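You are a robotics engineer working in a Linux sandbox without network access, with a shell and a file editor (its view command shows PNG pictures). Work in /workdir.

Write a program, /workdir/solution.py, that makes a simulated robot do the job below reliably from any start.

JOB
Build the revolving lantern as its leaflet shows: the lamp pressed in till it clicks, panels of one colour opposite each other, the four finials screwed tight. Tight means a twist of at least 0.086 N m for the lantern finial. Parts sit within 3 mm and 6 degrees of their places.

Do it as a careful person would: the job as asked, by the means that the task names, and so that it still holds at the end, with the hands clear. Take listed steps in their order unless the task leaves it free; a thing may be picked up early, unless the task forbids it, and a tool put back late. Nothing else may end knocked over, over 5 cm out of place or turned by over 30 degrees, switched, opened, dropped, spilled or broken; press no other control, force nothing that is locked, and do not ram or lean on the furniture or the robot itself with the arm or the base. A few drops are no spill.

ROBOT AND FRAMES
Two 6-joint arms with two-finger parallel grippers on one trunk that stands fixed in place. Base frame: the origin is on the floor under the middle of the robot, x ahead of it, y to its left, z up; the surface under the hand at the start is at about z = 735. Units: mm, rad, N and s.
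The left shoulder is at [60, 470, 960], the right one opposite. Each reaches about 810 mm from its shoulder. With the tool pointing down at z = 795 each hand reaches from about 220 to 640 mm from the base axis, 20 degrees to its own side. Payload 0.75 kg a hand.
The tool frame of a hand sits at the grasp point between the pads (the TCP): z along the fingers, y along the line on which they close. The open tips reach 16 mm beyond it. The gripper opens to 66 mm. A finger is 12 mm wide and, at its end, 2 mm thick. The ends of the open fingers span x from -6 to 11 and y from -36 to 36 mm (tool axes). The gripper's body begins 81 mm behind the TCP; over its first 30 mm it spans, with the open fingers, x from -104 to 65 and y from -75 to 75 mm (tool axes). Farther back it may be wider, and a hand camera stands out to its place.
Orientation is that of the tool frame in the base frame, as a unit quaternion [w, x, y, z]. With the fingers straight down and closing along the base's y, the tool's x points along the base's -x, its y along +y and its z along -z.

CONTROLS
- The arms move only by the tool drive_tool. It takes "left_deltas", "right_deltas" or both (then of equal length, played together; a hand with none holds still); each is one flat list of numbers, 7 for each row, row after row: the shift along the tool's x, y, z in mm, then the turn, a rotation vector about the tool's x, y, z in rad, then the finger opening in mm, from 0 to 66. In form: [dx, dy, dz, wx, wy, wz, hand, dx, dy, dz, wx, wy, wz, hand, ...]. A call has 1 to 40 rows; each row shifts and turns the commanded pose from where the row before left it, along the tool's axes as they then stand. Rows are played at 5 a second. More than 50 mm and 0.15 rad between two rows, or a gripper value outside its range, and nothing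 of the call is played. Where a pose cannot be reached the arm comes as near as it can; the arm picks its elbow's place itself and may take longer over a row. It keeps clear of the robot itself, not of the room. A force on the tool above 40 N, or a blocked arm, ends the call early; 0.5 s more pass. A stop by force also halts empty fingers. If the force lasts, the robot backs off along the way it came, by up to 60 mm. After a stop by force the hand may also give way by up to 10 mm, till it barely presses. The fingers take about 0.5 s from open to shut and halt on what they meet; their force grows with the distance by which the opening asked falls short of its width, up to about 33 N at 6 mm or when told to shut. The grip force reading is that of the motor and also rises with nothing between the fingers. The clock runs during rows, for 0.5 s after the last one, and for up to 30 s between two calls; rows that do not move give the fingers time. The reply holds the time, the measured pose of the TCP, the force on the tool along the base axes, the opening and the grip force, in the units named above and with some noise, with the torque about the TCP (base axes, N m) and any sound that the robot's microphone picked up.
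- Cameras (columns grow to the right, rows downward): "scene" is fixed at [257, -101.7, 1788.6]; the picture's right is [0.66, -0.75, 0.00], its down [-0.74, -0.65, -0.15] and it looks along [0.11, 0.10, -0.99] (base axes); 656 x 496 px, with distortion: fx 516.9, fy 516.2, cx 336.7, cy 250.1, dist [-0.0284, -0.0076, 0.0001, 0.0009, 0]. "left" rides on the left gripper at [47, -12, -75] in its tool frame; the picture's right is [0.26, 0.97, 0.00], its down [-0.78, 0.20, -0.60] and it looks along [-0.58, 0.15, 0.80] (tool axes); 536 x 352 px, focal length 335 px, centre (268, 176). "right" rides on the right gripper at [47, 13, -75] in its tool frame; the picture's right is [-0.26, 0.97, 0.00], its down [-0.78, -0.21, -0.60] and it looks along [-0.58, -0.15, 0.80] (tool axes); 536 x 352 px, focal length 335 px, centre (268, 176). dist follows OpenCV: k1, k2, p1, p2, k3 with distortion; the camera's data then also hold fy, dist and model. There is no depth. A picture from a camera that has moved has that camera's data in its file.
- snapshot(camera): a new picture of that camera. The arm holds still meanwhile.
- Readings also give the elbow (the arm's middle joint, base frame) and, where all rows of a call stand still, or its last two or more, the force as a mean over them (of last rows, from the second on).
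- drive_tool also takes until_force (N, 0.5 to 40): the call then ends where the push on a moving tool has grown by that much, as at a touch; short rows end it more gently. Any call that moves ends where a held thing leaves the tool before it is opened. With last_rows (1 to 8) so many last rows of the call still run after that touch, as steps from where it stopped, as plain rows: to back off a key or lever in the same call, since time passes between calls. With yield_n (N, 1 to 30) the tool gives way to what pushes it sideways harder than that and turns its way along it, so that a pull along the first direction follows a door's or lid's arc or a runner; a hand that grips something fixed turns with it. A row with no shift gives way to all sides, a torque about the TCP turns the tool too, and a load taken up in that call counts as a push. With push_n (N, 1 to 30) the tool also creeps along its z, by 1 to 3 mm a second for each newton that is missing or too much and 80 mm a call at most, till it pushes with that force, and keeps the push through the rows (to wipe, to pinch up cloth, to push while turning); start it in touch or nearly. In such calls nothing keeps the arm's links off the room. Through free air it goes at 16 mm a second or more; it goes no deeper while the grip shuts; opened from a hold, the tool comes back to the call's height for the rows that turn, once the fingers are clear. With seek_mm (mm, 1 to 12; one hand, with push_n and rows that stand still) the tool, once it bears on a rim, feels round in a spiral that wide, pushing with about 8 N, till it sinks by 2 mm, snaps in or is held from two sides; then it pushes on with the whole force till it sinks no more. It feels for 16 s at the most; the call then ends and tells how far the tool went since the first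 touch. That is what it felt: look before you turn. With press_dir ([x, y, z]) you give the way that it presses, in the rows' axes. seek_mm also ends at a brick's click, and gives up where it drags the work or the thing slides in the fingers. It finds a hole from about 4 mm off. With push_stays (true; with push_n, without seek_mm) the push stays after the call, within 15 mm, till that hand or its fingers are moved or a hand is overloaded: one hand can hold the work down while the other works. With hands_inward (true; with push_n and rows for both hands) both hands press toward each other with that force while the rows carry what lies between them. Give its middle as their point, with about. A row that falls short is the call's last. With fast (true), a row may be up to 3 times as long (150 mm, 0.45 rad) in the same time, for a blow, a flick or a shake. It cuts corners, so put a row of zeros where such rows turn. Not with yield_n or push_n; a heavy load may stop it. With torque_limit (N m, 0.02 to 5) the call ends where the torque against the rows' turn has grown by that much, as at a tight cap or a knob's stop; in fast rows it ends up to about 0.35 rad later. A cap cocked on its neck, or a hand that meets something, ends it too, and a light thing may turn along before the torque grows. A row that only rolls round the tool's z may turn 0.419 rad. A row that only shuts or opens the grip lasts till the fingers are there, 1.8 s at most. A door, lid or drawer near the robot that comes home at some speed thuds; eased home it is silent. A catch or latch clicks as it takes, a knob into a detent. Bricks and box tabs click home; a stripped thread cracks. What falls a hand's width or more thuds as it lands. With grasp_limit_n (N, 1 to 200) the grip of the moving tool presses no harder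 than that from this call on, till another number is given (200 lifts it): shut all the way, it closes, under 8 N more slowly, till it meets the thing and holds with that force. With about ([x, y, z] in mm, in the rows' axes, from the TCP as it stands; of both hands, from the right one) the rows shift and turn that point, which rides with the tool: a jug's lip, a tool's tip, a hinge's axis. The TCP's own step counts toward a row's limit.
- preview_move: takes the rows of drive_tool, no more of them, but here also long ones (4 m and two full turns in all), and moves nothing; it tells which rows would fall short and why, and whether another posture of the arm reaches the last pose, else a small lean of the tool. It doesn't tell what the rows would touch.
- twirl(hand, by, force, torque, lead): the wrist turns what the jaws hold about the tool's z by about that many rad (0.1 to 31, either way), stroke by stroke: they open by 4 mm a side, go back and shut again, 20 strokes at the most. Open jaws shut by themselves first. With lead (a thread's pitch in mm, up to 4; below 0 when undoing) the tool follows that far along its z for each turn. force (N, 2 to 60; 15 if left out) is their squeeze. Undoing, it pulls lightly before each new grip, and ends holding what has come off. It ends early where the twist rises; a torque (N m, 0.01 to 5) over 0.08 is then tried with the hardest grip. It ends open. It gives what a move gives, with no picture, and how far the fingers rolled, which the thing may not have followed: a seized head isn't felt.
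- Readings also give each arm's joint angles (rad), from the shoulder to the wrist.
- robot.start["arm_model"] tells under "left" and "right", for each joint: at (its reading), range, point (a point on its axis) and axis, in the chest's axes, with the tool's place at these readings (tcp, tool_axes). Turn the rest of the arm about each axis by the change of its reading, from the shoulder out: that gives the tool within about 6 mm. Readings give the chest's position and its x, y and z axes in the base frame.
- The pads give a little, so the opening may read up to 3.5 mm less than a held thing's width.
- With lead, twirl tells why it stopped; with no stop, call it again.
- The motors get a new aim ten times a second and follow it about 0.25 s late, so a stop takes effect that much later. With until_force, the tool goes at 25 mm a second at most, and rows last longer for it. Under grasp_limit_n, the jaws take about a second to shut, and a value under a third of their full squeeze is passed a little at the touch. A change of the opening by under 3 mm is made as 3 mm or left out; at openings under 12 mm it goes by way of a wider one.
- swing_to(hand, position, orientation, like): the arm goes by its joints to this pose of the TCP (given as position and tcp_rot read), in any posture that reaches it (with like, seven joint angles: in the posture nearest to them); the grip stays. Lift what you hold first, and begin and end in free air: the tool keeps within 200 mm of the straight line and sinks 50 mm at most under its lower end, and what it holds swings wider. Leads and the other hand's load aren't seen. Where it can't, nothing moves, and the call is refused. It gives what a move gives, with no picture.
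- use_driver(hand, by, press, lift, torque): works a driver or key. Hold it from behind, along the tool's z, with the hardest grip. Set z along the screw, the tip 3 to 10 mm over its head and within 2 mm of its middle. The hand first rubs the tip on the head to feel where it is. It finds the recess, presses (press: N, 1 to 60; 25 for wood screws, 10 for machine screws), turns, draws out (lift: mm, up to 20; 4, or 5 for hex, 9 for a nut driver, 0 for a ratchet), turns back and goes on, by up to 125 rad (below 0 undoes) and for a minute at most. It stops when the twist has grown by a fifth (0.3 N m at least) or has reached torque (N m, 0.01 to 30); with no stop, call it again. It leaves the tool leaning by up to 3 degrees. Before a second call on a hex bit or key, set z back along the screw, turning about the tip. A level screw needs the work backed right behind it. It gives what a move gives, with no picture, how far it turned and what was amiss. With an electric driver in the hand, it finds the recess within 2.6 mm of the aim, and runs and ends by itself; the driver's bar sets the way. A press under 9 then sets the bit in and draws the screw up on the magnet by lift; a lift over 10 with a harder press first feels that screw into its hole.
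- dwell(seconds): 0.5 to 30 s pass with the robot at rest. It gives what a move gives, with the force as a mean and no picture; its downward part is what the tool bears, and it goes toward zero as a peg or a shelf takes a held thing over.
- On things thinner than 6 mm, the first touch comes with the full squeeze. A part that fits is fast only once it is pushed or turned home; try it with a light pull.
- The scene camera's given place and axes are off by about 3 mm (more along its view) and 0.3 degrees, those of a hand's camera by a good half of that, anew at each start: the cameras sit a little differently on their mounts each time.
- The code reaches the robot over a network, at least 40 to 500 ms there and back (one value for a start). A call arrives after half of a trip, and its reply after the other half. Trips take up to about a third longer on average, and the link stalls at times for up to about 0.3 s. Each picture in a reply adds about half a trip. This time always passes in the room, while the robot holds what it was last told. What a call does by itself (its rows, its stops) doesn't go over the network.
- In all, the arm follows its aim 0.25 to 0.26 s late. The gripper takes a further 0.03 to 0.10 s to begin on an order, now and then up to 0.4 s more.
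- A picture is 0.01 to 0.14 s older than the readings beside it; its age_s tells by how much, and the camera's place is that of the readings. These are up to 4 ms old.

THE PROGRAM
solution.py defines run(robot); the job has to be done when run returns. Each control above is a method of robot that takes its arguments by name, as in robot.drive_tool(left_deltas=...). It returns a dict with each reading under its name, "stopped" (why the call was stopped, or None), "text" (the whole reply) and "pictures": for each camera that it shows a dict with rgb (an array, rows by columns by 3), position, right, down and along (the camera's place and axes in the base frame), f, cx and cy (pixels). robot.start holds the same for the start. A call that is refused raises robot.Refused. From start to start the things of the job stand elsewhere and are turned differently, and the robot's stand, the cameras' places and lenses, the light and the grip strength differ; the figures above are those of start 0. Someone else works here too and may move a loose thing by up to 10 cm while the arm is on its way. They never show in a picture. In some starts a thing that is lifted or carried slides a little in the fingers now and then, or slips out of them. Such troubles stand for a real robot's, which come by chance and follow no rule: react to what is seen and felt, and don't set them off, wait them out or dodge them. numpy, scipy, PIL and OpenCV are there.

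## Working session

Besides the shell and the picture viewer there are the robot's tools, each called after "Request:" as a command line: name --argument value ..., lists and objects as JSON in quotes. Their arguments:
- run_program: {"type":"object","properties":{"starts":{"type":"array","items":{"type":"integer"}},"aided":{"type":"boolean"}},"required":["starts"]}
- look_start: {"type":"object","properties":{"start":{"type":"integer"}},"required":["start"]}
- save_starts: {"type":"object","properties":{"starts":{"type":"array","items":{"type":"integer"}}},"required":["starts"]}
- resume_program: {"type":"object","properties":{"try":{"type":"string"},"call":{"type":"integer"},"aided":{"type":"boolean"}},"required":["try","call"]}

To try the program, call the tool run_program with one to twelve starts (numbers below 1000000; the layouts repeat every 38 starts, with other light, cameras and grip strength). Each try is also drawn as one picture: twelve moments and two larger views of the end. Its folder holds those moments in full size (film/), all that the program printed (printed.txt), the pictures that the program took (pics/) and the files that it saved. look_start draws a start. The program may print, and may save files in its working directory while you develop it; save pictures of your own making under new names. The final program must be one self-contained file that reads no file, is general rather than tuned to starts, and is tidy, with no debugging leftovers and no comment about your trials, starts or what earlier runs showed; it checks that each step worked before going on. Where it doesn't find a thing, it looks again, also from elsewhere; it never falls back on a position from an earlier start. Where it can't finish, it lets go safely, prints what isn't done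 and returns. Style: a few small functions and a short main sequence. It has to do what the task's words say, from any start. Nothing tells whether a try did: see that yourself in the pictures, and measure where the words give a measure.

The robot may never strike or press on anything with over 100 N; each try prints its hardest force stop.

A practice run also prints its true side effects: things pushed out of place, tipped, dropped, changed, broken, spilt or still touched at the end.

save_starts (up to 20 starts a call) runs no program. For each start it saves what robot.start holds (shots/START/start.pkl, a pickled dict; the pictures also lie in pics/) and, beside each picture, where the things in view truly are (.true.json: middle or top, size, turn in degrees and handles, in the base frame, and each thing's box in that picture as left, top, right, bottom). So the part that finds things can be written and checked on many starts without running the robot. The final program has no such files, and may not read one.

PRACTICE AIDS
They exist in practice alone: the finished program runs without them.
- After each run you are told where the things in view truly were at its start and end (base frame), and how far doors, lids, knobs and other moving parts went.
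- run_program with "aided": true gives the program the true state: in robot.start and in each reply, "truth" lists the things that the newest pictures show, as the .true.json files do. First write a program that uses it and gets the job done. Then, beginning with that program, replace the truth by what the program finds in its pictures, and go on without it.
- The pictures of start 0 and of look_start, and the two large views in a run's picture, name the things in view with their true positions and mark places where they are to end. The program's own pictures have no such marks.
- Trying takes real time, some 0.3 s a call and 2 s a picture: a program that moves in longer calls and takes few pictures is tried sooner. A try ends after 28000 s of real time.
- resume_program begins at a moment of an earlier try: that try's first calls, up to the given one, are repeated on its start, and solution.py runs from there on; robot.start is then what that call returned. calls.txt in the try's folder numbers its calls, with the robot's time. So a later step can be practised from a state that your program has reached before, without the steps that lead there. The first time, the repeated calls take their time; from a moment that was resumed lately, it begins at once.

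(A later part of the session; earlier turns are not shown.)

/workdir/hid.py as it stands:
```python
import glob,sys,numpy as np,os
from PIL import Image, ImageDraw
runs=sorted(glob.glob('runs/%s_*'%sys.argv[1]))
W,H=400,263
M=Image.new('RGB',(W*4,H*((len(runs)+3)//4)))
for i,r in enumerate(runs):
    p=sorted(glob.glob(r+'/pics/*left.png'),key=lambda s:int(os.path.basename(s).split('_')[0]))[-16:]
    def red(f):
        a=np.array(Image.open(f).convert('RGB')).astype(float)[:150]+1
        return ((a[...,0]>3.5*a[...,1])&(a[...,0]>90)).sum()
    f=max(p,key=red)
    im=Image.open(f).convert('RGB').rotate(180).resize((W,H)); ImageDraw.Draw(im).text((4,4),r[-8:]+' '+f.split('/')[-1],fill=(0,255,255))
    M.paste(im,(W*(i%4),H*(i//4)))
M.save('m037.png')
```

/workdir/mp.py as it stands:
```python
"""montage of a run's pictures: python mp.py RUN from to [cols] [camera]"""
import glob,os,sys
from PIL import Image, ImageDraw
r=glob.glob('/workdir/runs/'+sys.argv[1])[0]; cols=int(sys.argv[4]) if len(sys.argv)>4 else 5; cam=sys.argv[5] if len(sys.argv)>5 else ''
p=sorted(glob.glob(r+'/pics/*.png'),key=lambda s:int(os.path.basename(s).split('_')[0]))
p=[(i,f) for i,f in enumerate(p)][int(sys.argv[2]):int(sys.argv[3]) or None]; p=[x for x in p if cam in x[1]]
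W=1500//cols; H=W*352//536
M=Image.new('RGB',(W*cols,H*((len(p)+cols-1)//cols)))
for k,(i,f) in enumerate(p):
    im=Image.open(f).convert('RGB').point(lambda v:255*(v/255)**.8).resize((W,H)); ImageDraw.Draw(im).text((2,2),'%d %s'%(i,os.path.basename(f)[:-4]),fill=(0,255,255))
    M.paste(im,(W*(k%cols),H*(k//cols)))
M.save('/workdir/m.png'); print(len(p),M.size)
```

Request:
run_program --starts '[109,100,72,73,74,76,77,78,79,80,81,82]'

```text
start 109: the program ran to its end; ended at 1776 s after 1105 calls; force stops 0; side effects: none; picture: runs/045_start109/film.png
truly, at the start (base frame, mm): lantern base middle [606.0, -191.0, 759.0], turned 81.0 degrees; lantern drum middle [323.0, -160.0, 775.0], turned -148.0 degrees; lantern post middle [360.0, 152.0, 815.0], turned -89.0 degrees; lantern post middle [361.0, 102.0, 815.0], turned -89.0 degrees; lantern post middle [361.0, 52.0, 815.0], turned -89.0 degrees; lantern post middle [362.0, 2.0, 815.0], turned -89.0 degrees; red lantern panel middle [464.0, 93.0, 795.0], turned -89.0 degrees; yellow lantern panel middle [560.0, 95.0, 795.0], turned -89.0 degrees; red lantern panel middle [512.0, 94.0, 795.0], turned -89.0 degrees; yellow lantern panel middle [608.0, 96.0, 795.0], turned -89.0 degrees; lantern roof middle [463.0, -383.0, 759.0], turned -140.0 degrees; spindle lamp middle [299.0, -55.0, 758.0], turned 74.0 degrees; lantern finial middle [427.0, -141.0, 753.0], turned -6.0 degrees; lantern finial middle [364.0, -61.0, 753.0], turned 5.0 degrees; lantern finial middle [309.0, -308.0, 753.0], turned -21.0 degrees; lantern finial middle [301.0, -269.0, 753.0], turned 93.0 degrees
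truly, at the end (base frame, mm): lantern base middle [371.0, -195.0, 759.0], turned 85.0 degrees; lantern drum middle [370.0, -196.0, 816.0], turned -91.0 degrees; lantern post middle [325.0, -141.0, 827.0], turned -98.0 degrees; lantern post middle [317.0, -240.0, 826.0], turned -6.0 degrees; lantern post middle [417.0, -249.0, 826.0], turned 82.0 degrees; red lantern panel middle [367.0, -245.0, 826.0], turned 175.0 degrees; yellow lantern panel middle [321.0, -191.0, 826.0], turned -95.0 degrees; yellow lantern panel middle [421.0, -200.0, 826.0], turned -94.0 degrees; lantern roof middle [370.0, -196.0, 896.0], turned 175.0 degrees; lantern finial middle [325.0, -141.0, 900.0], turned -28.0 degrees; lantern finial middle [417.0, -249.0, 900.0], turned 82.0 degrees; lantern finial middle [425.0, -150.0, 900.0], turned 31.0 degrees; lantern finial middle [317.0, -240.0, 900.0], turned -31.0 degrees
trouble: the finial doesn't show between the fingers
the lantern is built

start 100: the program ran to its end; ended at 1811 s after 1031 calls; force stops 0; side effects: none; picture: runs/045_start100/film.png
truly, at the start (base frame, mm): lantern base middle [515.0, -135.0, 759.0], turned -85.0 degrees; lantern drum middle [428.0, -313.0, 775.0], turned 99.0 degrees; lantern post middle [362.0, 118.0, 815.0], turned -86.0 degrees; lantern post middle [365.0, 68.0, 815.0], turned -86.0 degrees; lantern post middle [368.0, 18.0, 815.0], turned -86.0 degrees; lantern post middle [371.0, -32.0, 815.0], turned -86.0 degrees; red lantern panel middle [469.0, 64.0, 795.0], turned -86.0 degrees; yellow lantern panel middle [565.0, 70.0, 795.0], turned -86.0 degrees; red lantern panel middle [517.0, 67.0, 795.0], turned -86.0 degrees; yellow lantern panel middle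 [613.0, 73.0, 795.0], turned -86.0 degrees; lantern roof middle [579.0, -350.0, 760.0], turned -163.0 degrees; spindle lamp middle [323.0, -337.0, 761.0], turned -141.0 degrees; lantern finial middle [688.0, -180.0, 753.0], turned 121.0 degrees; lantern finial middle [408.0, -372.0, 753.0], turned 159.0 degrees; lantern finial middle [402.0, -4.0, 753.0], turned -130.0 degrees; lantern finial middle [458.0, -240.0, 753.0], turned -167.0 degrees
truly, at the end (base frame, mm): lantern base middle [388.0, -216.0, 759.0], turned -88.0 degrees; lantern drum middle [387.0, -216.0, 816.0], turned 133.0 degrees; lantern post middle [436.0, -164.0, 826.0], turned 179.0 degrees; lantern post middle [336.0, -168.0, 826.0], turned -91.0 degrees; lantern post middle [340.0, -267.0, 827.0], turned 0.0 degrees; lantern post middle [439.0, -264.0, 827.0], turned 89.0 degrees; red lantern panel middle [389.0, -265.0, 827.0], turned -178.0 degrees; yellow lantern panel middle [338.0, -217.0, 826.0], turned -88.0 degrees; yellow lantern panel middle [437.0, -214.0, 826.0], turned -88.0 degrees; lantern roof middle [388.0, -215.0, 896.0], turned -179.0 degrees; lantern finial middle [439.0, -264.0, 900.0], turned 25.0 degrees; lantern finial middle [436.0, -164.0, 900.0], turned 15.0 degrees; lantern finial middle [336.0, -168.0, 900.0], turned -74.0 degrees; lantern finial middle [340.0, -267.0, 900.0], turned -72.0 degrees
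trouble: the fingers missed the finial
trouble: no way to take the finial
trouble: no way to take the finial
trouble: the finial has turned in the hand
the lantern is built

start 72: the program ran to its end; ended at 2051 s after 1000 calls; force stops 0; side effects: none; picture: runs/045_start72/film.png
truly, at the start (base frame, mm): lantern base middle [497.0, -77.0, 759.0], turned -133.0 degrees; lantern drum middle [332.0, -118.0, 775.0], turned -170.0 degrees; lantern post middle [362.0, 178.0, 815.0], turned -89.0 degrees; lantern post middle [363.0, 128.0, 815.0], turned -89.0 degrees; lantern post middle [364.0, 78.0, 815.0], turned -89.0 degrees; lantern post middle [365.0, 28.0, 815.0], turned -89.0 degrees; red lantern panel middle [466.0, 120.0, 795.0], turned -89.0 degrees; yellow lantern panel middle [562.0, 122.0, 795.0], turned -89.0 degrees; red lantern panel middle [514.0, 121.0, 795.0], turned -89.0 degrees; yellow lantern panel middle [610.0, 123.0, 795.0], turned -89.0 degrees; lantern roof middle [571.0, -282.0, 760.0], turned -84.0 degrees; spindle lamp middle [400.0, 212.0, 750.0], turned 91.0 degrees; lantern finial middle [461.0, -246.0, 753.0], turned 23.0 degrees; lantern finial middle [389.0, -269.0, 753.0], turned 81.0 degrees; lantern finial middle [295.0, -41.0, 753.0], turned -145.0 degrees; lantern finial middle [447.0, -196.0, 753.0], turned 95.0 degrees
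truly, at the end (base frame, mm): lantern base middle [369.0, -214.0, 759.0], turned -91.0 degrees; lantern drum middle [370.0, -214.0, 816.0], turned -133.0 degrees; lantern post middle [420.0, -165.0, 826.0], turned 176.0 degrees; lantern post middle [320.0, -163.0, 826.0], turned -94.0 degrees; lantern post middle [318.0, -263.0, 826.0], turned -4.0 degrees; lantern post middle [418.0, -265.0, 826.0], turned 86.0 degrees; red lantern panel middle [368.0, -264.0, 826.0], turned 179.0 degrees; yellow lantern panel middle [419.0, -215.0, 826.0], turned -91.0 degrees; lantern roof middle [369.0, -215.0, 896.0], turned -91.0 degrees; lantern finial middle [318.0, -263.0, 900.0], turned -28.0 degrees; lantern finial middle [420.0, -165.0, 900.0], turned -40.0 degrees; lantern finial middle [418.0, -265.0, 900.0], turned -27.0 degrees; lantern finial middle [320.0, -164.0, 900.0], turned -12.0 degrees
trouble: the fingers missed the base
trouble: no way to take the finial
trouble: the finial isn't where it was
trouble: the finial isn't where it was
the lantern is built

start 73: the program ran to its end; ended at 1900 s after 996 calls; force stops 0; side effects: none; picture: runs/045_start73/film.png
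truly, at the start (base frame, mm): lantern base middle [481.0, -54.0, 759.0], turned -90.0 degrees; lantern drum middle [305.0, -53.0, 775.0], turned -112.0 degrees; lantern post middle [315.0, 191.0, 815.0], turned -90.0 degrees; lantern post middle [315.0, 141.0, 815.0], turned -90.0 degrees; lantern post middle [315.0, 91.0, 815.0], turned -90.0 degrees; lantern post middle [315.0, 41.0, 815.0], turned -90.0 degrees; red lantern panel middle [418.0, 131.0, 795.0], turned -90.0 degrees; yellow lantern panel middle [514.0, 132.0, 795.0], turned -90.0 degrees; red lantern panel middle [466.0, 131.0, 795.0], turned -90.0 degrees; yellow lantern panel middle [562.0, 132.0, 795.0], turned -90.0 degrees; lantern roof middle [547.0, -331.0, 760.0], turned 36.0 degrees; spindle lamp middle [370.0, 128.0, 758.0], turned -99.0 degrees; lantern finial middle [270.0, -315.0, 753.0], turned 24.0 degrees; lantern finial middle [411.0, -183.0, 753.0], turned 77.0 degrees; lantern finial middle [442.0, -144.0, 753.0], turned 11.0 degrees; lantern finial middle [354.0, -122.0, 753.0], turned 21.0 degrees
truly, at the end (base frame, mm): lantern base middle [339.0, -210.0, 759.0], turned -91.0 degrees; lantern drum middle [338.0, -210.0, 816.0], turned -127.0 degrees; lantern post middle [290.0, -159.0, 826.0], turned -94.0 degrees; lantern post middle [288.0, -259.0, 826.0], turned -4.0 degrees; lantern post middle [388.0, -261.0, 826.0], turned 86.0 degrees; red lantern panel middle [338.0, -260.0, 826.0], turned 179.0 degrees; yellow lantern panel middle [289.0, -209.0, 826.0], turned -91.0 degrees; yellow lantern panel middle [389.0, -211.0, 826.0], turned -91.0 degrees; lantern roof middle [339.0, -209.0, 896.0], turned 179.0 degrees; lantern finial middle [389.0, -161.0, 900.0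], turned -73.0 degrees; lantern finial middle [288.0, -259.0, 900.0], turned -64.0 degrees; lantern finial middle [388.0, -261.0, 900.0], turned 13.0 degrees; lantern finial middle [290.0, -159.0, 900.0], turned -80.0 degrees
trouble: the finial slipped from the right hand
the lantern is built

start 74: the program ran to its end; ended at 1889 s after 1057 calls; force stops 0; side effects: none; picture: runs/045_start74/film.png
truly, at the start (base frame, mm): lantern base middle [491.0, -70.0, 759.0], turned -93.0 degrees; lantern drum middle [367.0, -306.0, 775.0], turned -99.0 degrees; lantern post middle [340.0, 184.0, 815.0], turned -93.0 degrees; lantern post middle [337.0, 134.0, 815.0], turned -93.0 degrees; lantern post middle [334.0, 84.0, 815.0], turned -93.0 degrees; lantern post middle [332.0, 34.0, 815.0], turned -93.0 degrees; red lantern panel middle [440.0, 118.0, 795.0], turned -93.0 degrees; yellow lantern panel middle [536.0, 113.0, 795.0], turned -93.0 degrees; red lantern panel middle [488.0, 116.0, 795.0], turned -93.0 degrees; yellow lantern panel middle [583.0, 110.0, 795.0], turned -93.0 degrees; lantern roof middle [511.0, -256.0, 760.0], turned -93.0 degrees; spindle lamp middle [285.0, -67.0, 758.0], turned 105.0 degrees; lantern finial middle [293.0, 0.0, 753.0], turned 77.0 degrees; lantern finial middle [385.0, 69.0, 753.0], turned 152.0 degrees; lantern finial middle [449.0, -409.0, 744.0], turned -72.0 degrees; lantern finial middle [619.0, -201.0, 753.0], turned 115.0 degrees
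truly, at the end (base frame, mm): lantern base middle [345.0, -217.0, 759.0], turned -101.0 degrees; lantern drum middle [345.0, -216.0, 816.0], turned -72.0 degrees; lantern post middle [404.0, -178.0, 826.0], turned 166.0 degrees; lantern post middle [306.0, -158.0, 826.0], turned -104.0 degrees; lantern post middle [286.0, -255.0, 826.0], turned -13.0 degrees; lantern post middle [385.0, -275.0, 827.0], turned 75.0 degrees; red lantern panel middle [335.0, -266.0, 826.0], turned 169.0 degrees; red lantern panel middle [355.0, -167.0, 826.0], turned 169.0 degrees; yellow lantern panel middle [394.0, -226.0, 826.0], turned -101.0 degrees; lantern roof middle [345.0, -217.0, 896.0], turned -102.0 degrees; lantern finial middle [286.0, -255.0, 900.0], turned 72.0 degrees; lantern finial middle [385.0, -275.0, 900.0], turned -26.0 degrees; lantern finial middle [404.0, -178.0, 900.0], turned 9.0 degrees; lantern finial middle [306.0, -158.0, 900.0], turned -43.0 degrees
trouble: the finial doesn't show between the fingers
the lantern is built

start 76: the program ran to its end; ended at 872 s after 410 calls; force stops 0; side effects: none; picture: runs/045_start76/film.png
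truly, at the start (base frame, mm): lantern base middle [438.0, -57.0, 759.0], turned 101.0 degrees; lantern drum middle [302.0, -241.0, 775.0], turned -69.0 degrees; lantern post middle [314.0, 205.0, 815.0], turned -88.0 degrees; lantern post middle [316.0, 155.0, 815.0], turned -88.0 degrees; lantern post middle [317.0, 105.0, 815.0], turned -88.0 degrees; lantern post middle [319.0, 55.0, 815.0], turned -88.0 degrees; red lantern panel middle [419.0, 148.0, 795.0], turned -88.0 degrees; yellow lantern panel middle [515.0, 151.0, 795.0], turned -88.0 degrees; red lantern panel middle [467.0, 150.0, 795.0], turned -88.0 degrees; yellow lantern panel middle [563.0, 152.0, 795.0], turned -88.0 degrees; lantern roof middle [555.0, -274.0, 760.0], turned 97.0 degrees; spindle lamp middle [371.0, 122.0, 758.0], turned -115.0 degrees; lantern finial middle [350.0, -174.0, 753.0], turned 50.0 degrees; lantern finial middle [285.0, -145.0, 753.0], turned 110.0 degrees; lantern finial middle [617.0, -156.0, 753.0], turned 111.0 degrees; lantern finial middle [614.0, -111.0, 753.0], turned 147.0 degrees
truly, at the end (base frame, mm): lantern base middle [354.0, -214.0, 769.0], turned 91.0 degrees; lantern drum middle [436.0, -485.0, 766.0], turned -61.0 degrees; lantern post middle [314.0, 205.0, 815.0], turned -88.0 degrees; lantern post middle [316.0, 155.0, 815.0], turned -88.0 degrees; lantern post middle [317.0, 105.0, 815.0], turned -88.0 degrees; lantern post middle [319.0, 55.0, 815.0], turned -88.0 degrees; red lantern panel middle [421.0, 148.0, 795.0], turned -88.0 degrees; yellow lantern panel middle [514.0, 151.0, 795.0], turned -88.0 degrees; red lantern panel middle [466.0, 150.0, 795.0], turned -88.0 degrees; yellow lantern panel middle [562.0, 152.0, 795.0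], turned -88.0 degrees; lantern roof middle [555.0, -274.0, 760.0], turned 97.0 degrees; spindle lamp middle [413.0, -563.0, 783.0], turned -71.0 degrees; lantern finial middle [404.0, -150.0, 753.0], turned -129.0 degrees; lantern finial middle [435.0, -412.0, 747.0], turned -42.0 degrees; lantern finial middle [407.0, -361.0, 747.0], turned -41.0 degrees; lantern finial middle [389.0, -637.0, 747.0], turned -141.0 degrees
trouble: the finial has turned in the hand
trouble: the lamp isn't where it was
trouble: the finial wasn't found
trouble: the finial wasn't found
trouble: the finial wasn't found
trouble: no way to take the finial
trouble: the lantern isn't where it was
trouble: the lantern isn't where it was
trouble: the lantern isn't where it was
trouble: the lantern isn't where it was
trouble: the lantern isn't where it was
trouble: the lantern isn't where it was
not done: press in the lamp, hang the drum, set in a post, set in a post, set in a post, set in a post, slide in a panel, slide in a panel, slide in a panel, slide in a panel, lay on the roof, put a finial on, screw a finial tight, see where the lantern stands, put a finial on, screw a finial tight, see where the lantern stands, put a finial on, screw a finial tight, see where the lantern stands, put a finial on, screw a finial tight, see where the lantern stands

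start 77: the program ran to its end; ended at 1859 s after 1057 calls; force stops 0; side effects: none; picture: runs/045_start77/film.png
truly, at the start (base frame, mm): lantern base middle [532.0, -6.0, 759.0], turned -92.0 degrees; lantern drum middle [304.0, -284.0, 773.0], turned 125.0 degrees; lantern post middle [378.0, 246.0, 815.0], turned -92.0 degrees; lantern post middle [376.0, 196.0, 815.0], turned -92.0 degrees; lantern post middle [374.0, 146.0, 815.0], turned -92.0 degrees; lantern post middle [372.0, 96.0, 815.0], turned -92.0 degrees; red lantern panel middle [479.0, 182.0, 795.0], turned -92.0 degrees; yellow lantern panel middle [574.0, 177.0, 795.0], turned -92.0 degrees; red lantern panel middle [527.0, 179.0, 795.0], turned -92.0 degrees; yellow lantern panel middle [622.0, 175.0, 795.0], turned -92.0 degrees; lantern roof middle [533.0, -255.0, 760.0], turned -42.0 degrees; spindle lamp middle [456.0, 94.0, 758.0], turned 7.0 degrees; lantern finial middle [382.0, -209.0, 753.0], turned -10.0 degrees; lantern finial middle [427.0, -87.0, 753.0], turned 88.0 degrees; lantern finial middle [650.0, -64.0, 753.0], turned 43.0 degrees; lantern finial middle [334.0, 44.0, 753.0], turned 3.0 degrees
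truly, at the end (base frame, mm): lantern base middle [362.0, -193.0, 759.0], turned -94.0 degrees; lantern drum middle [361.0, -193.0, 816.0], turned 164.0 degrees; lantern post middle [415.0, -147.0, 827.0], turned 173.0 degrees; lantern post middle [315.0, -140.0, 826.0], turned -97.0 degrees; lantern post middle [308.0, -240.0, 826.0], turned -7.0 degrees; lantern post middle [408.0, -246.0, 826.0], turned 83.0 degrees; red lantern panel middle [358.0, -243.0, 826.0], turned -4.0 degrees; yellow lantern panel middle [312.0, -190.0, 826.0], turned 86.0 degrees; red lantern panel middle [365.0, -144.0, 826.0], turned -3.0 degrees; yellow lantern panel middle [411.0, -197.0, 826.0], turned -94.0 degrees; lantern roof middle [362.0, -193.0, 896.0], turned 86.0 degrees; lantern finial middle [415.0, -147.0, 900.0], turned -27.0 degrees; lantern finial middle [308.0, -240.0, 900.0], turned 105.0 degrees; lantern finial middle [408.0, -246.0, 900.0], turned 4.0 degrees; lantern finial middle [315.0, -140.0, 900.0], turned -69.0 degrees
trouble: the finial isn't where it was
the lantern is built

start 78: the program ran to its end; ended at 1836 s after 991 calls; force stops 0; side effects: none; picture: runs/045_start78/film.png
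truly, at the start (base frame, mm): lantern base middle [549.0, -5.0, 759.0], turned -27.0 degrees; lantern drum middle [403.0, -32.0, 775.0], turned 36.0 degrees; lantern post middle [365.0, 205.0, 815.0], turned -90.0 degrees; lantern post middle [365.0, 155.0, 815.0], turned -90.0 degrees; lantern post middle [365.0, 105.0, 815.0], turned -90.0 degrees; lantern post middle [364.0, 55.0, 815.0], turned -90.0 degrees; red lantern panel middle [468.0, 144.0, 795.0], turned -90.0 degrees; yellow lantern panel middle [564.0, 144.0, 795.0], turned -90.0 degrees; red lantern panel middle [516.0, 144.0, 795.0], turned -90.0 degrees; yellow lantern panel middle [612.0, 144.0, 795.0], turned -90.0 degrees; lantern roof middle [499.0, -210.0, 760.0], turned -178.0 degrees; spindle lamp middle [294.0, -216.0, 753.0], turned 170.0 degrees; lantern finial middle [430.0, -99.0, 753.0], turned 152.0 degrees; lantern finial middle [318.0, -306.0, 753.0], turned 125.0 degrees; lantern finial middle [345.0, -259.0, 753.0], turned 85.0 degrees; lantern finial middle [529.0, -333.0, 744.0], turned -162.0 degrees
truly, at the end (base frame, mm): lantern base middle [366.0, -214.0, 759.0], turned -1.0 degrees; lantern drum middle [366.0, -214.0, 816.0], turned 32.0 degrees; lantern post middle [418.0, -165.0, 826.0], turned 176.0 degrees; lantern post middle [317.0, -162.0, 826.0], turned -94.0 degrees; lantern post middle [315.0, -263.0, 826.0], turned -4.0 degrees; lantern post middle [415.0, -265.0, 826.0], turned 85.0 degrees; red lantern panel middle [365.0, -264.0, 826.0], turned 179.0 degrees; yellow lantern panel middle [316.0, -213.0, 826.0], turned 89.0 degrees; yellow lantern panel middle [416.0, -215.0, 826.0], turned -91.0 degrees; lantern roof middle [367.0, -215.0, 896.0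], turned -92.0 degrees; lantern finial middle [415.0, -265.0, 900.0], turned 68.0 degrees; lantern finial middle [418.0, -165.0, 900.0], turned -27.0 degrees; lantern finial middle [315.0, -263.0, 900.0], turned -25.0 degrees; lantern finial middle [317.0, -162.0, 900.0], turned 69.0 degrees
trouble: the fingers missed the roof
the lantern is built

start 79: the program ran to its end; ended at 1875 s after 1093 calls; force stops 0; side effects: none; picture: runs/045_start79/film.png
truly, at the start (base frame, mm): lantern base middle [504.0, -116.0, 759.0], turned 3.0 degrees; lantern drum middle [311.0, -127.0, 775.0], turned -42.0 degrees; lantern post middle [354.0, 195.0, 815.0], turned -90.0 degrees; lantern post middle [355.0, 145.0, 815.0], turned -90.0 degrees; lantern post middle [355.0, 95.0, 815.0], turned -90.0 degrees; lantern post middle [356.0, 45.0, 815.0], turned -90.0 degrees; red lantern panel middle [458.0, 135.0, 795.0], turned -90.0 degrees; yellow lantern panel middle [554.0, 136.0, 795.0], turned -90.0 degrees; red lantern panel middle [506.0, 136.0, 795.0], turned -90.0 degrees; yellow lantern panel middle [602.0, 137.0, 795.0], turned -90.0 degrees; lantern roof middle [590.0, -301.0, 760.0], turned 37.0 degrees; spindle lamp middle [405.0, -53.0, 758.0], turned -150.0 degrees; lantern finial middle [319.0, -8.0, 753.0], turned 115.0 degrees; lantern finial middle [425.0, 64.0, 753.0], turned 127.0 degrees; lantern finial middle [334.0, -309.0, 753.0], turned -89.0 degrees; lantern finial middle [435.0, -360.0, 744.0], turned -146.0 degrees
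truly, at the end (base frame, mm): lantern base middle [370.0, -205.0, 759.0], turned 2.0 degrees; lantern drum middle [369.0, -206.0, 816.0], turned 25.0 degrees; lantern post middle [418.0, -154.0, 826.0], turned -180.0 degrees; lantern post middle [422.0, -254.0, 826.0], turned 89.0 degrees; red lantern panel middle [372.0, -255.0, 826.0], turned -178.0 degrees; red lantern panel middle [368.0, -156.0, 826.0], turned 2.0 degrees; yellow lantern panel middle [420.0, -203.0, 826.0], turned -87.0 degrees; lantern roof middle [369.0, -207.0, 896.0], turned 92.0 degrees; lantern finial middle [318.0, -157.0, 900.0], turned -16.0 degrees; lantern finial middle [422.0, -254.0, 900.0], turned -20.0 degrees; lantern finial middle [418.0, -154.0, 900.0], turned -34.0 degrees; lantern finial middle [322.0, -257.0, 900.0], turned -156.0 degrees
trouble: the finial slipped from the right hand
trouble: no way to take the finial
the lantern is built

start 80: the program ran to its end; ended at 1651 s after 1013 calls; force stops 0; side effects: none; picture: runs/045_start80/film.png
truly, at the start (base frame, mm): lantern base middle [515.0, 31.0, 759.0], turned -90.0 degrees; lantern drum middle [539.0, -87.0, 775.0], turned -72.0 degrees; lantern post middle [408.0, 252.0, 815.0], turned -91.0 degrees; lantern post middle [407.0, 202.0, 815.0], turned -91.0 degrees; lantern post middle [407.0, 152.0, 815.0], turned -91.0 degrees; lantern post middle [406.0, 102.0, 815.0], turned -91.0 degrees; red lantern panel middle [511.0, 191.0, 795.0], turned -91.0 degrees; yellow lantern panel middle [607.0, 190.0, 795.0], turned -91.0 degrees; red lantern panel middle [559.0, 190.0, 795.0], turned -91.0 degrees; yellow lantern panel middle [655.0, 189.0, 795.0], turned -91.0 degrees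; lantern roof middle [519.0, -238.0, 760.0], turned 101.0 degrees; spindle lamp middle [359.0, -280.0, 750.0], turned -89.0 degrees; lantern finial middle [406.0, 15.0, 753.0], turned 69.0 degrees; lantern finial middle [464.0, -133.0, 753.0], turned 144.0 degrees; lantern finial middle [358.0, 67.0, 753.0], turned 99.0 degrees; lantern finial middle [345.0, -63.0, 753.0], turned 119.0 degrees
truly, at the end (base frame, mm): lantern base middle [406.0, -182.0, 759.0], turned -92.0 degrees; lantern drum middle [406.0, -181.0, 816.0], turned -59.0 degrees; lantern post middle [457.0, -133.0, 827.0], turned 176.0 degrees; lantern post middle [454.0, -234.0, 827.0], turned 86.0 degrees; red lantern panel middle [404.0, -232.0, 826.0], turned 178.0 degrees; red lantern panel middle [407.0, -132.0, 826.0], turned 179.0 degrees; yellow lantern panel middle [456.0, -183.0, 826.0], turned 89.0 degrees; lantern roof middle [406.0, -182.0, 896.0], turned -92.0 degrees; lantern finial middle [357.0, -131.0, 900.0], turned 46.0 degrees; lantern finial middle [354.0, -230.0, 900.0], turned 68.0 degrees; lantern finial middle [454.0, -234.0, 900.0], turned -1.0 degrees; lantern finial middle [457.0, -133.0, 900.0], turned 22.0 degrees
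the lantern is built

start 81: the program ran to its end; ended at 1720 s after 999 calls; force stops 0; side effects: none; picture: runs/045_start81/film.png
truly, at the start (base frame, mm): lantern base middle [534.0, -27.0, 759.0], turned -109.0 degrees; lantern drum middle [314.0, -123.0, 775.0], turned -175.0 degrees; lantern post middle [360.0, 185.0, 815.0], turned -90.0 degrees; lantern post middle [360.0, 135.0, 815.0], turned -90.0 degrees; lantern post middle [360.0, 85.0, 815.0], turned -90.0 degrees; lantern post middle [360.0, 35.0, 815.0], turned -90.0 degrees; red lantern panel middle [463.0, 125.0, 795.0], turned -90.0 degrees; yellow lantern panel middle [559.0, 125.0, 795.0], turned -90.0 degrees; red lantern panel middle [511.0, 125.0, 795.0], turned -90.0 degrees; yellow lantern panel middle [607.0, 125.0, 795.0], turned -90.0 degrees; lantern roof middle [581.0, -217.0, 760.0], turned 158.0 degrees; spindle lamp middle [418.0, -243.0, 758.0], turned 66.0 degrees; lantern finial middle [596.0, -350.0, 747.0], turned -58.0 degrees; lantern finial middle [371.0, -355.0, 744.0], turned 115.0 degrees; lantern finial middle [451.0, -172.0, 753.0], turned 140.0 degrees; lantern finial middle [531.0, -352.0, 744.0], turned -165.0 degrees
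truly, at the end (base frame, mm): lantern base middle [361.0, -215.0, 759.0], turned -93.0 degrees; lantern drum middle [361.0, -215.0, 816.0], turned -145.0 degrees; lantern post middle [414.0, -168.0, 826.0], turned 175.0 degrees; lantern post middle [313.0, -162.0, 826.0], turned -96.0 degrees; lantern post middle [409.0, -267.0, 826.0], turned 84.0 degrees; red lantern panel middle [359.0, -265.0, 826.0], turned 177.0 degrees; red lantern panel middle [363.0, -165.0, 826.0], turned 178.0 degrees; yellow lantern panel middle [411.0, -217.0, 826.0], turned -92.0 degrees; lantern roof middle [361.0, -214.0, 896.0], turned 177.0 degrees; lantern finial middle [409.0, -267.0, 900.0], turned -45.0 degrees; lantern finial middle [414.0, -168.0, 900.0], turned -61.0 degrees; lantern finial middle [313.0, -162.0, 900.0], turned -47.0 degrees; lantern finial middle [308.0, -261.0, 900.0], turned -23.0 degrees
the lantern is built

start 82: the program ran to its end; ended at 1787 s after 1048 calls; force stops 0; side effects: none; picture: runs/045_start82/film.png
truly, at the start (base frame, mm): lantern base middle [526.0, -91.0, 759.0], turned 92.0 degrees; lantern drum middle [414.0, 177.0, 775.0], turned 173.0 degrees; lantern post middle [355.0, 175.0, 815.0], turned -88.0 degrees; lantern post middle [356.0, 125.0, 815.0], turned -88.0 degrees; lantern post middle [357.0, 75.0, 815.0], turned -88.0 degrees; lantern post middle [359.0, 25.0, 815.0], turned -88.0 degrees; red lantern panel middle [460.0, 117.0, 795.0], turned -88.0 degrees; yellow lantern panel middle [556.0, 120.0, 795.0], turned -88.0 degrees; red lantern panel middle [508.0, 119.0, 795.0], turned -88.0 degrees; yellow lantern panel middle [604.0, 121.0, 795.0], turned -88.0 degrees; lantern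 roof middle [540.0, -235.0, 760.0], turned -178.0 degrees; spindle lamp middle [546.0, 22.0, 758.0], turned 165.0 degrees; lantern finial middle [443.0, -239.0, 753.0], turned -40.0 degrees; lantern finial middle [649.0, -272.0, 753.0], turned 142.0 degrees; lantern finial middle [629.0, -143.0, 753.0], turned -65.0 degrees; lantern finial middle [432.0, -69.0, 753.0], turned 57.0 degrees
truly, at the end (base frame, mm): lantern base middle [375.0, -218.0, 759.0], turned 89.0 degrees; lantern drum middle [375.0, -218.0, 816.0], turned 172.0 degrees; lantern post middle [425.0, -168.0, 827.0], turned 178.0 degrees; lantern post middle [325.0, -168.0, 826.0], turned -92.0 degrees; lantern post middle [324.0, -267.0, 826.0], turned -3.0 degrees; lantern post middle [424.0, -269.0, 827.0], turned 86.0 degrees; red lantern panel middle [374.0, -268.0, 826.0], turned 180.0 degrees; yellow lantern panel middle [424.0, -219.0, 826.0], turned 90.0 degrees; lantern roof middle [374.0, -219.0, 896.0], turned 180.0 degrees; lantern finial middle [425.0, -168.0, 900.0], turned -51.0 degrees; lantern finial middle [325.0, -168.0, 900.0], turned -25.0 degrees; lantern finial middle [424.0, -269.0, 901.0], turned -63.0 degrees; lantern finial middle [324.0, -267.0, 900.0], turned -74.0 degrees
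the lantern is built
```

```bash
cd /workdir; cmp solution.py old/solution_045.py && echo same
python hid.py 045; ls runs/045_start76/pics | wc -l
```

```text
same
272
```

View /workdir/runs/045_start76/film.png

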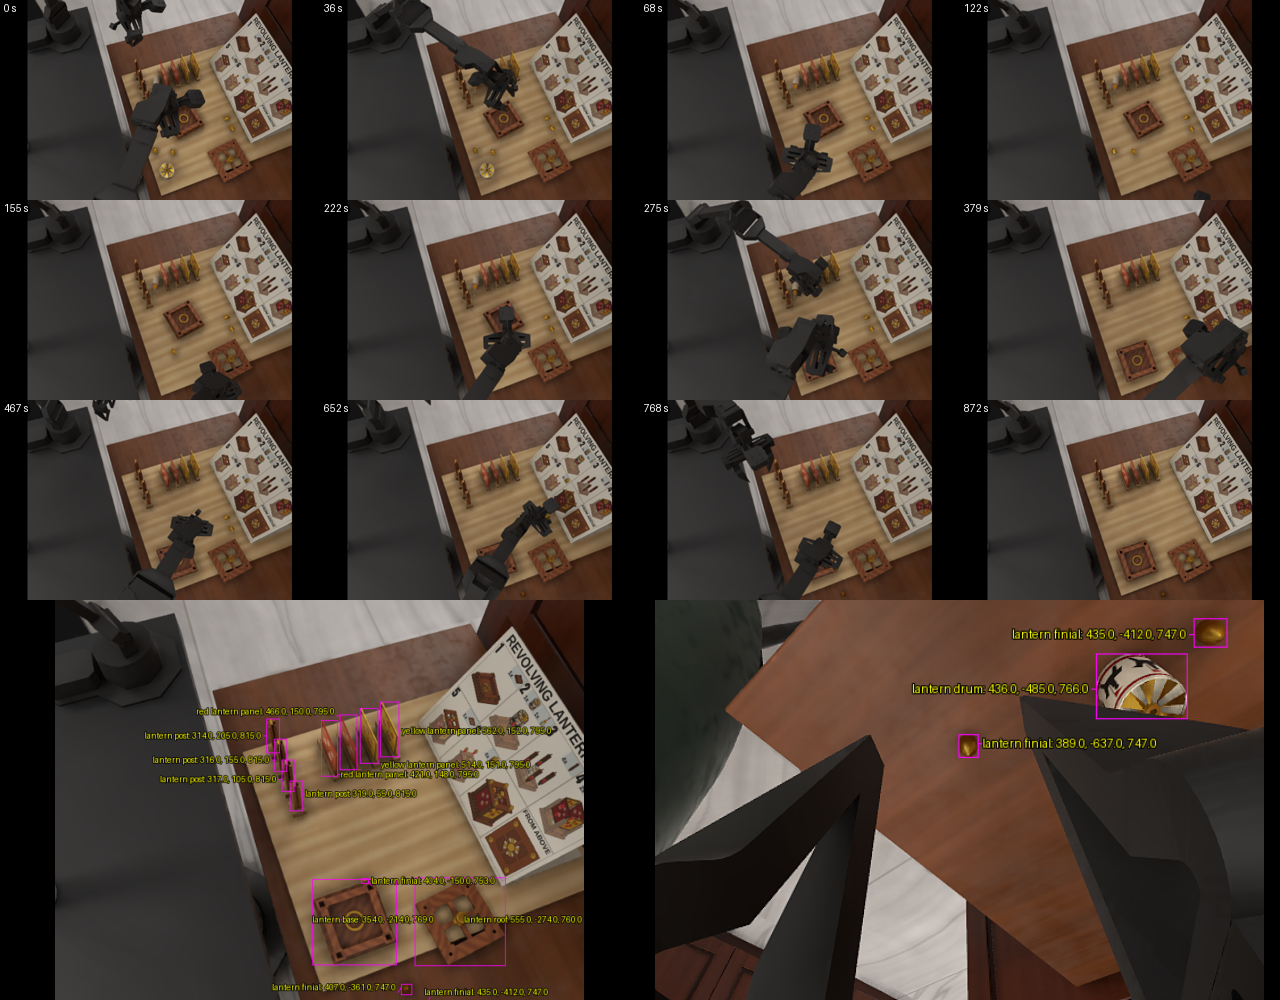

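View /workdir/m037.png

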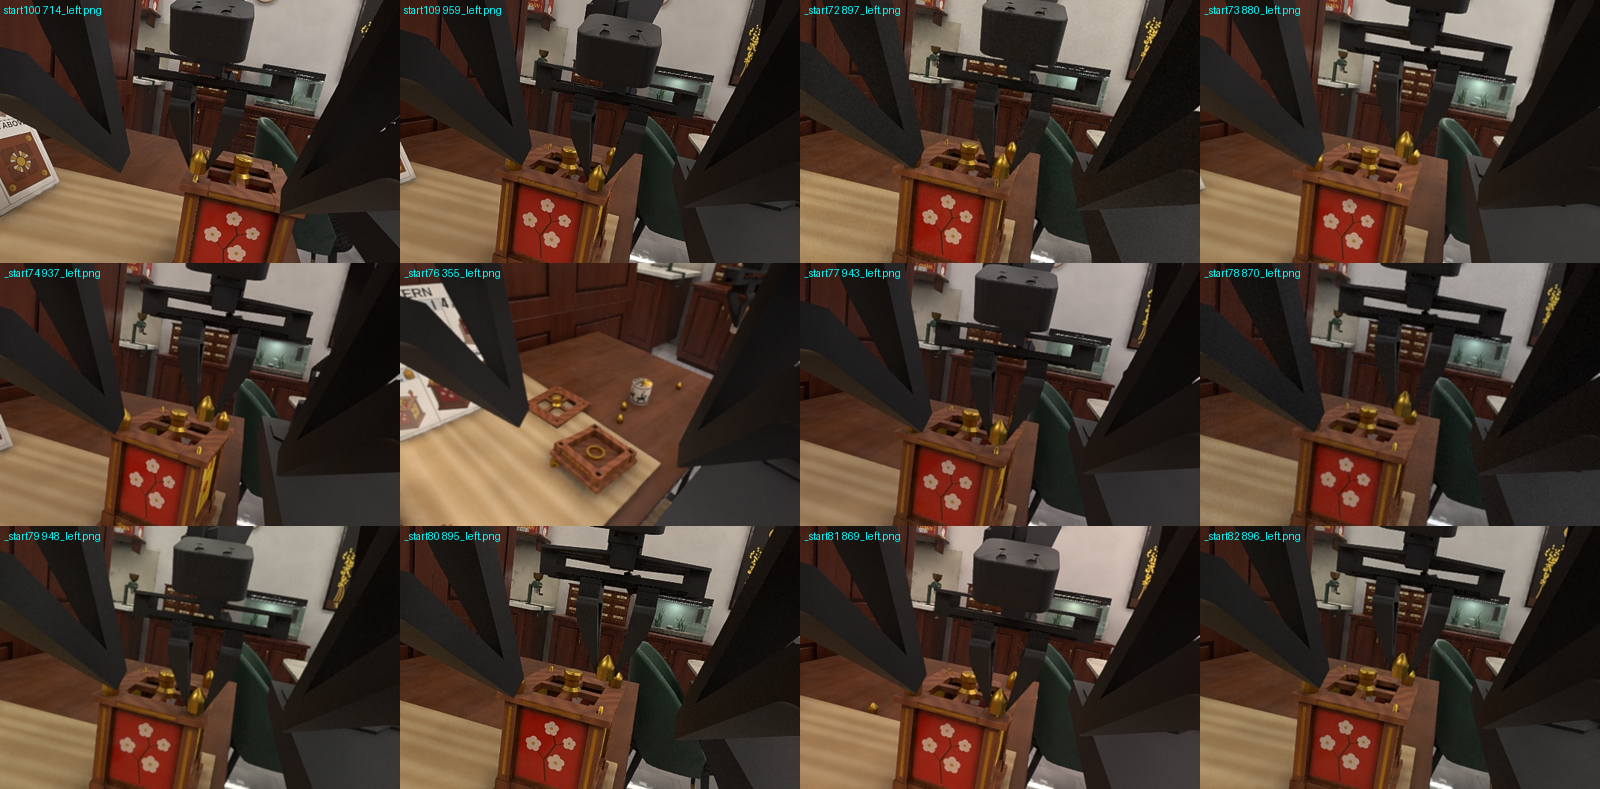

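```bash
cd /workdir && python mp.py 045_start76 16 46 6; sed -n 140,280p src/i_handle.py; sed -n 80,130p src/h_survey.py; sed -n 125,235p src/g_world.py
```

```text
30 (1500, 820)


def leads_on(shop, thing, arm, goal):
    """Whether the right arm gets on better once an arm has carried the thing to the goal."""
    there, obstacles = Thing(thing.kind, goal), shop.obstacles(thing)
    if np.linalg.norm(there.heart - thing.heart) < 20:
        return False
    if arm is shop.right and not there.upright:
        return any(raising_grasps(shop, there, obstacles))
    return any(grasps(shop, there, shop.right, (0, 20, -20) if arm is shop.left else (0,), obstacles=obstacles))


def plan_fetching(shop, thing):
    """Any grasp, and a place from which the right arm gets on better."""
    attitude, tried = np.eye(4) if thing.upright else turn("y", 90), set()
    for grasp in any_grasps(shop, thing):
        for _, goal in itertools.islice(landings(shop, thing, grasp, attitude), 50):
            if goal.tobytes() not in tried and leads_on(shop, thing, grasp.arm, goal):
                return grasp, goal
            tried.add(goal.tobytes())
    raise NoWay(f"no way to take the {thing.kind.name}")


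def reach_and_close(arm, thing, tool, width, within, squeeze=FULL_SQUEEZE):
    """Go in along the fingers and shut them; if they don't meet the thing's width, go back."""
    before, opening = arm.pose, arm.opening
    try:
        arm.line(tool @ shift(z=-28))
        arm.line(tool, step=8)
        arm.settle(tool, within, 3)
        arm.set_opening(0, grasp_limit_n=min(squeeze, thing.kind.squeeze))
        if not max(width - 6, 0.4) < arm.width < opening - 3.5:
            raise Trouble(f"the fingers missed the {thing.kind.name}")
    except Trouble:
        arm.set_opening(opening)
        arm.line(before)
        raise


def pick(shop, thing, grasp, squeeze=FULL_SQUEEZE):
    arm, heart, axis = grasp.arm, thing.heart, thing.pose[:3, 2]
    shop.travel(arm, grasp.tool @ shift(z=-70), grasp.opening, rest=1)
    thing.astray = not shop.confirm(arm.view(), thing) or angle(thing.pose[:3, 2], axis) > 45
    if thing.astray:
        raise Trouble(f"the {thing.kind.name} isn't where it was")
    tool = pose((thing.heart - heart) * (1, 1, 0)) @ grasp.tool
    reach_and_close(arm, thing, tool, grasp.width, 1.3, squeeze)
    slip = inv(arm.pose) @ tool[:, 3]
    arm.held, arm.grip = thing, shift(slip[0], 0, slip[2]) @ grasp.grip


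def let_go(arm, opening, back=70):
    arm.held = None
    arm.set_opening(opening)
    arm.line(arm.pose @ shift(z=-back))


def put_down(shop, arm, T, opening):
    """Set the held thing down at a pose, allowing for how it sits in the hand as far as the gripper has room."""
    thing, planned = arm.held, T @ inv(arm.grip)
    shop.travel(arm, shift(z=45) @ planned, rest=1)
    arm.check_grip(arm.view())
    tool, landed = T @ inv(arm.grip), planned @ arm.grip
    if angle(landed[:3, 2], T[:3, 2]) > 60:
        raise Trouble(f"the {thing.kind.name} has turned in the hand")
    if not fits(arm, [tool], opening, shop.obstacles()):
        bottom, sunk = (apply(at, thing.kind.shape.corners)[:, 2].min() for at in (T, landed))
        tool = shift(z=max(0, bottom - sunk)) @ planned
        NOTE("no room", gap(planned, T @ inv(arm.grip)), bottom - sunk)
    arm.line(shift(z=8) @ tool, step=12)
    arm.line(shift(z=-0.5) @ tool, step=4, trust=0)
    let_go(arm, opening)
    thing.pose = T


def carry(shop, thing, grasp, goal):
    pick(shop, thing, grasp)
    grasp.arm.line(grasp.arm.pose @ shift(z=-70), step=15)
    put_down(shop, grasp.arm, goal, grasp.opening)
    shop.setbacks = 0


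def unload(shop, arm):
    """Set what the hand holds down at a free place."""
    thing = arm.held
    grasp = Grasp(arm, arm.pose, arm.grip, arm.width, min(66, round(arm.width + 14)))
    laid = thing.kind.rests[-1] if thing.kind in (POST, PANEL) else turn("y", 90)
    stands = thing.upright and thing.kind not in (POST, PANEL)
    tipped = pointing((0, 0, 0), 0, 40) @ arm.grip
    attitudes = (np.eye(4), laid, tipped) if stands else (laid, np.eye(4), tipped)
    for attitude, short in itertools.product(attitudes, (0, 4)):
        for _, goal in landings(shop, thing, grasp, attitude, short):
            return put_down(shop, arm, goal, grasp.opening)
    raise NoWay(f"no place to put the {thing.kind.name}")


def plumb_grasp(shop, thing):
    """A grasp from straight above that will still be free when the lantern has grown, or None."""
    obstacles = shop.obstacles(thing) + [(TOWER, site(shop))] * (thing.kind in (ROOF, FINIAL))
    return next(grasps(shop, thing, shop.right, (0,), obstacles=obstacles), None) if thing.upright else None


def in_the_way(shop, thing):
    return clearance(BASE.shape, site(shop), [thing.body], 60) < 22


def next_move(shop, thing):
    """The carry that brings the thing closer to standing within the right arm's reach; None once it does."""
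    if thing.upright:
        handy = angle(thing.pose[:3, 2], UP) < 4 and plumb_grasp(shop, thing) and not in_the_way(shop, thing)
        return None if handy else plan_fetching(shop, thing)
    return plan_standing_up(shop, thing) or plan_fetching(shop, thing)


def make_handy(shop, thing):
    """Stand the thing up where the right hand can take it from straight above."""
    for arm in shop.arms:
        if arm.held:
            unload(shop, arm)
    for _ in range(6):
        shop.locate(thing)
        move = next_move(shop, thing)
        if move is None:
            return
        carry(shop, thing, *move)
    raise Trouble(f"the {thing.kind.name} didn't come to stand")


def plan_base_move(shop, base):
    """A grasp of one wall, as deep as the base's floor allows since the weight pries at it, and the goal."""
    tilts, skews = (0, 15, 30, -15, 45, -30), (0, 15, -15, 30, -30)
    for grasp in grasps(shop, base, shop.right, tilts, skews, backs=np.arange(8.5, 14)):
        for yaw in sorted(range(0, 360, 90), key=lambda a: abs(wrap(a - heading(base.pose[:3, 0])))):
            goal = site(shop) @ turn("z", yaw)
            way = [shift(z=up) @ goal @ inv(grasp.grip) for up in (0, 45)]
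            if fits(shop.right, way, grasp.opening, shop.obstacles(base)):
                return grasp, goal
    raise Trouble("no way to take the base")
    for thing in shop.resting(base) + [shop.bench]:
        thing.pose = pose(shop.scene_shift) @ thing.pose


def find_loose_parts(shop):
    """Find the parts that lie about; the lamp is listed first, then the others from near to far."""
    wanted, racked = [ROOF, DRUM, LAMP] + [FINIAL] * 4, len(shop.things)
    for view, centre, span in shop.wide_views():
        for kind in dict.fromkeys(wanted):
            for T in list(shop.candidates(view, Thing(kind, None), centre, span)):
                thing = Thing(kind, T)
                if kind in wanted and clearance(*thing.body, [t.body for t in shop.things]) > -1 \
                        and all(np.linalg.norm(t.heart - thing.heart) > 22 for t in shop.things):
                    shop.things.append(thing)
                    wanted.remove(kind)
        if not wanted:
            shop.things[racked:] = sorted(shop.things[racked:], key=lambda t: (
                t.kind is not LAMP, np.linalg.norm(t.heart - SHOULDER["right"])))
            return
    raise Trouble("not found: " + ", ".join(kind.name for kind in wanted))


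def sight_racks(shop):
    """Measure the racks with the left hand's camera, and tell the red panels from the yellow ones."""
    racks = Thing(RACKS, shop.bench.pose)
    view = shop.look_at(apply(racks.pose, (125, 80, 50)), 400, [shop.left])
    racks.pose = search(view, RACKS, RACKS.rests, racks.heart, 25)[0][1]
    found, _ = refine([view], [(racks, pose(racks.heart), (4, 4, 1, 0.2, 0.2, 1))])
    if found[0] < 0.4:
        raise Trouble("the racks don't show")
    shop.bench.pose = racks.pose
    for thing, (_, holder) in zip(shop.things, RACKED):
        thing.pose = racks.pose @ holder
    shares = {panel: yellowness(shop, view, panel) for panel in shop.loose(PANEL)}
    second, third = sorted(shares.values())[1:3]
    if not second <= UNSURE <= third or third - second < 0.15:
        raise Trouble("the panels' colours don't show")
    for panel, share in shares.items():
        panel.red = share <= second


def yellowness(shop, view, panel):
    """The share of yellow in what the view shows of a panel's faces."""
    points = apply(panel.pose, [(x, 0, z) for x in range(-36, 37, 6) for z in range(20, 95, 6)])
    points, eye = points[view.sees(points)], view.camera[:3, 3]
    for shape, at in shop.obstacles(panel):
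        points = points[~shape.hides(apply(inv(at), points), apply(inv(at), eye))]
    columns, rows = view.project(points).round().astype(int).T
    NOTE("yellow", len(points), view.colours["gold"][rows, columns].sum() / max(1, len(points)))
    return view.colours["gold"][rows, columns].mean() if len(points) > 12 else UNSURE
        for arm in self.arms:
            if self.bench:
                self.travel(arm, self.out_of_sight(arm))
            else:
                arm.follow(joint_path(arm.side, [arm.joints, arm.solve(self.out_of_sight(arm))]))
        picture = self.robot.snapshot(camera="scene")["pictures"]["scene"]
        return View(picture, pose(self.scene_shift) @ camera_of(picture))

    def viewpoints(self, arm, point, distance, tilts=(-20, 0, 20, 40)):
        """The arm's postures in which its camera looks at a point between the open fingers."""
        for bearing, tilt in itertools.product(range(0, 360, 15), tilts):
            T = pointing(point, bearing, tilt) @ pose(-apply(arm.mount, SIGHT * distance))
            if arm.solve(T, 0.03) is not None:
                yield arm.solve(T)

    def look_at(self, point, distance, arms=None, but=(), slant=90):
        """A picture of a point, from a free and unhindered viewpoint close to the arm's posture.

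        Views that are more than `slant` degrees off the vertical are avoided.
        """
        obstacles, screens, options = self.obstacles(), self.obstacles(*but), []
        aims = np.array(point) + np.vstack([circle(12, 8, 5), [0, 0, 4]])
        for arm, further in itertools.product(arms or self.arms, (0, 60, 130)):
            for q in self.viewpoints(arm, point, distance + further):
                away = np.abs(q - arm.joints) @ (1, 1, 1, 0.6, 0.6, 0.4)
                eye = (tool_at(arm.side, q) @ arm.mount)[:3, 3]
                low = angle(eye - point, UP) / 30 + max(0, angle(eye - point, UP) - slant) / 6
                options.append((away + further / 50 + low + 2 * self.whim(), arm, q, eye))
        for allowed in (0, 3, 6):
            for _, arm, q, eye in sorted(options, key=lambda o: o[0]):
                hidden = sum(shape.hides(apply(inv(at), aims), apply(inv(at), eye)) for shape, at in screens)
                if np.count_nonzero(hidden) <= allowed and self.room(arm, q, obstacles, 66) > 20:
                    self.travel(arm, tool_at(arm.side, q), None if arm.held else 66.0, rest=1)
                    return arm.view()
        raise Trouble(f"no view of {np.round(point)}")

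    def aim_across(self, arm, point, bearings, around):
        """Bring the arm's camera to look at a point from the side, about along one of the bearings."""
        options = []
        for distance in (220, 270, 330):
            for q in self.viewpoints(arm, point, distance, (15, 30, 42)):
                ahead = tool_at(arm.side, q)[:3, 2]
                amiss = min(abs(wrap(heading(ahead) - bearing)) for bearing in bearings) + angle(ahead, UP)
                options.append((amiss / 20 + strain(q) + distance / 50 + self.whim(), q))
        for _, q in sorted(options, key=lambda o: o[0]):
            if self.room(arm, q, self.obstacles() + around, 66) >= 30:
                return self.travel(arm, tool_at(arm.side, q), 66.0)
        raise Trouble("no view from the side")

    def known(self, *but):
        """The solids that hide what stands on the board."""
        return moved(self.bench.pose, [LEAFLET] + HOLDERS) + [s for t in self.resting(*but) for s in t.solids]

    def candidates(self, view, thing, centre, span, rests=None):
        """Poses at which the view shows something like the thing, best first."""
        level = np.r_[centre[:2], self.top_at(centre)]
        for score, T in search(view, thing.kind, rests or thing.kind.rests, level, span, self.known(thing)):
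            heart = apply(T, thing.kind.heart)
            ray = heart - view.camera[:3, 3]
            if score > 0.45:
                yield pose(ray / ray[2] * (self.top_at(heart) - level[2])) @ T

    def spot(self, view, thing, span=30):
        """Measure the thing's pose, if the view shows it, in whichever way it rests, near where it is thought to be."""
        results, around = [(0, None)], [t.body for t in self.resting(thing)]
        for _, rests in itertools.groupby(thing.kind.rests, key=lambda rest: round(rest[2, 2], 2)):
            for guess in itertools.islice(self.candidates(view, thing, thing.heart, span, list(rests)), 1):
                trial = Thing(thing.kind, guess)
                uneven = np.ptp(self.top_at(apply(guess, thing.kind.shape.corners))) > 0
                slack = (6, 6, 5, 8, 8, 10) if uneven else (6, 6, 1, 1, 1, 10)
                results.append(best_fit(view, trial, pose(trial.heart), slack, around))
        found, T = max(results, key=lambda r: r[0])
        if found > thing.kind.faint:
            thing.pose = T
        return found > thing.kind.faint

    def confirm(self, view, thing, spare=0.0):
        """Improve the thing's pose, if the view shows it there."""
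        found, T = best_fit(view, thing, pose(thing.heart), (3, 3, 1, 1, 1, 2), self.obstacles(thing)[1:])
        if found > thing.kind.faint + spare:
            thing.pose = T
        return found > thing.kind.faint + spare

    def inspect(self, thing, arms=None):
        slant = 35 if thing.kind is FINIAL else 90
        view = self.look_at(thing.heart, 120 + 1.5 * thing.kind.shape.radius, arms, [thing], slant)
        if thing.kind in (POST, PANEL) and thing.upright and self.confirm(view, thing, 0.12):
            return True
        return self.spot(view, thing) or self.confirm(view, thing, 0.27)

    def wide_views(self, *places):
        """Views of the whole work place with the area that each serves; first those of the given places."""
        for place in places:
            yield self.look_at(place, 400), place, 150
        yield self.scene_view(), np.array([480, -60, BOARD_Z]), (260, 540)
        for x, y in SWEEP:
            place = np.array([x, y, BOARD_Z])
            yield self.look_at(place, 400), place, 160

    def locate(self, thing, arms=None):
        """Look closely at the thing; if it isn't there, hunt for it."""
        if self.inspect(thing, arms):
            return
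        last = thing.pose
        for view, centre, span in self.wide_views(np.r_[thing.heart[:2], BOARD_Z]):
            for thing.pose in list(self.candidates(view, thing, centre, span))[:1]:
                if self.inspect(thing):
                    return
        thing.pose = last
        raise Trouble(f"the {thing.kind.name} wasn't found")
```

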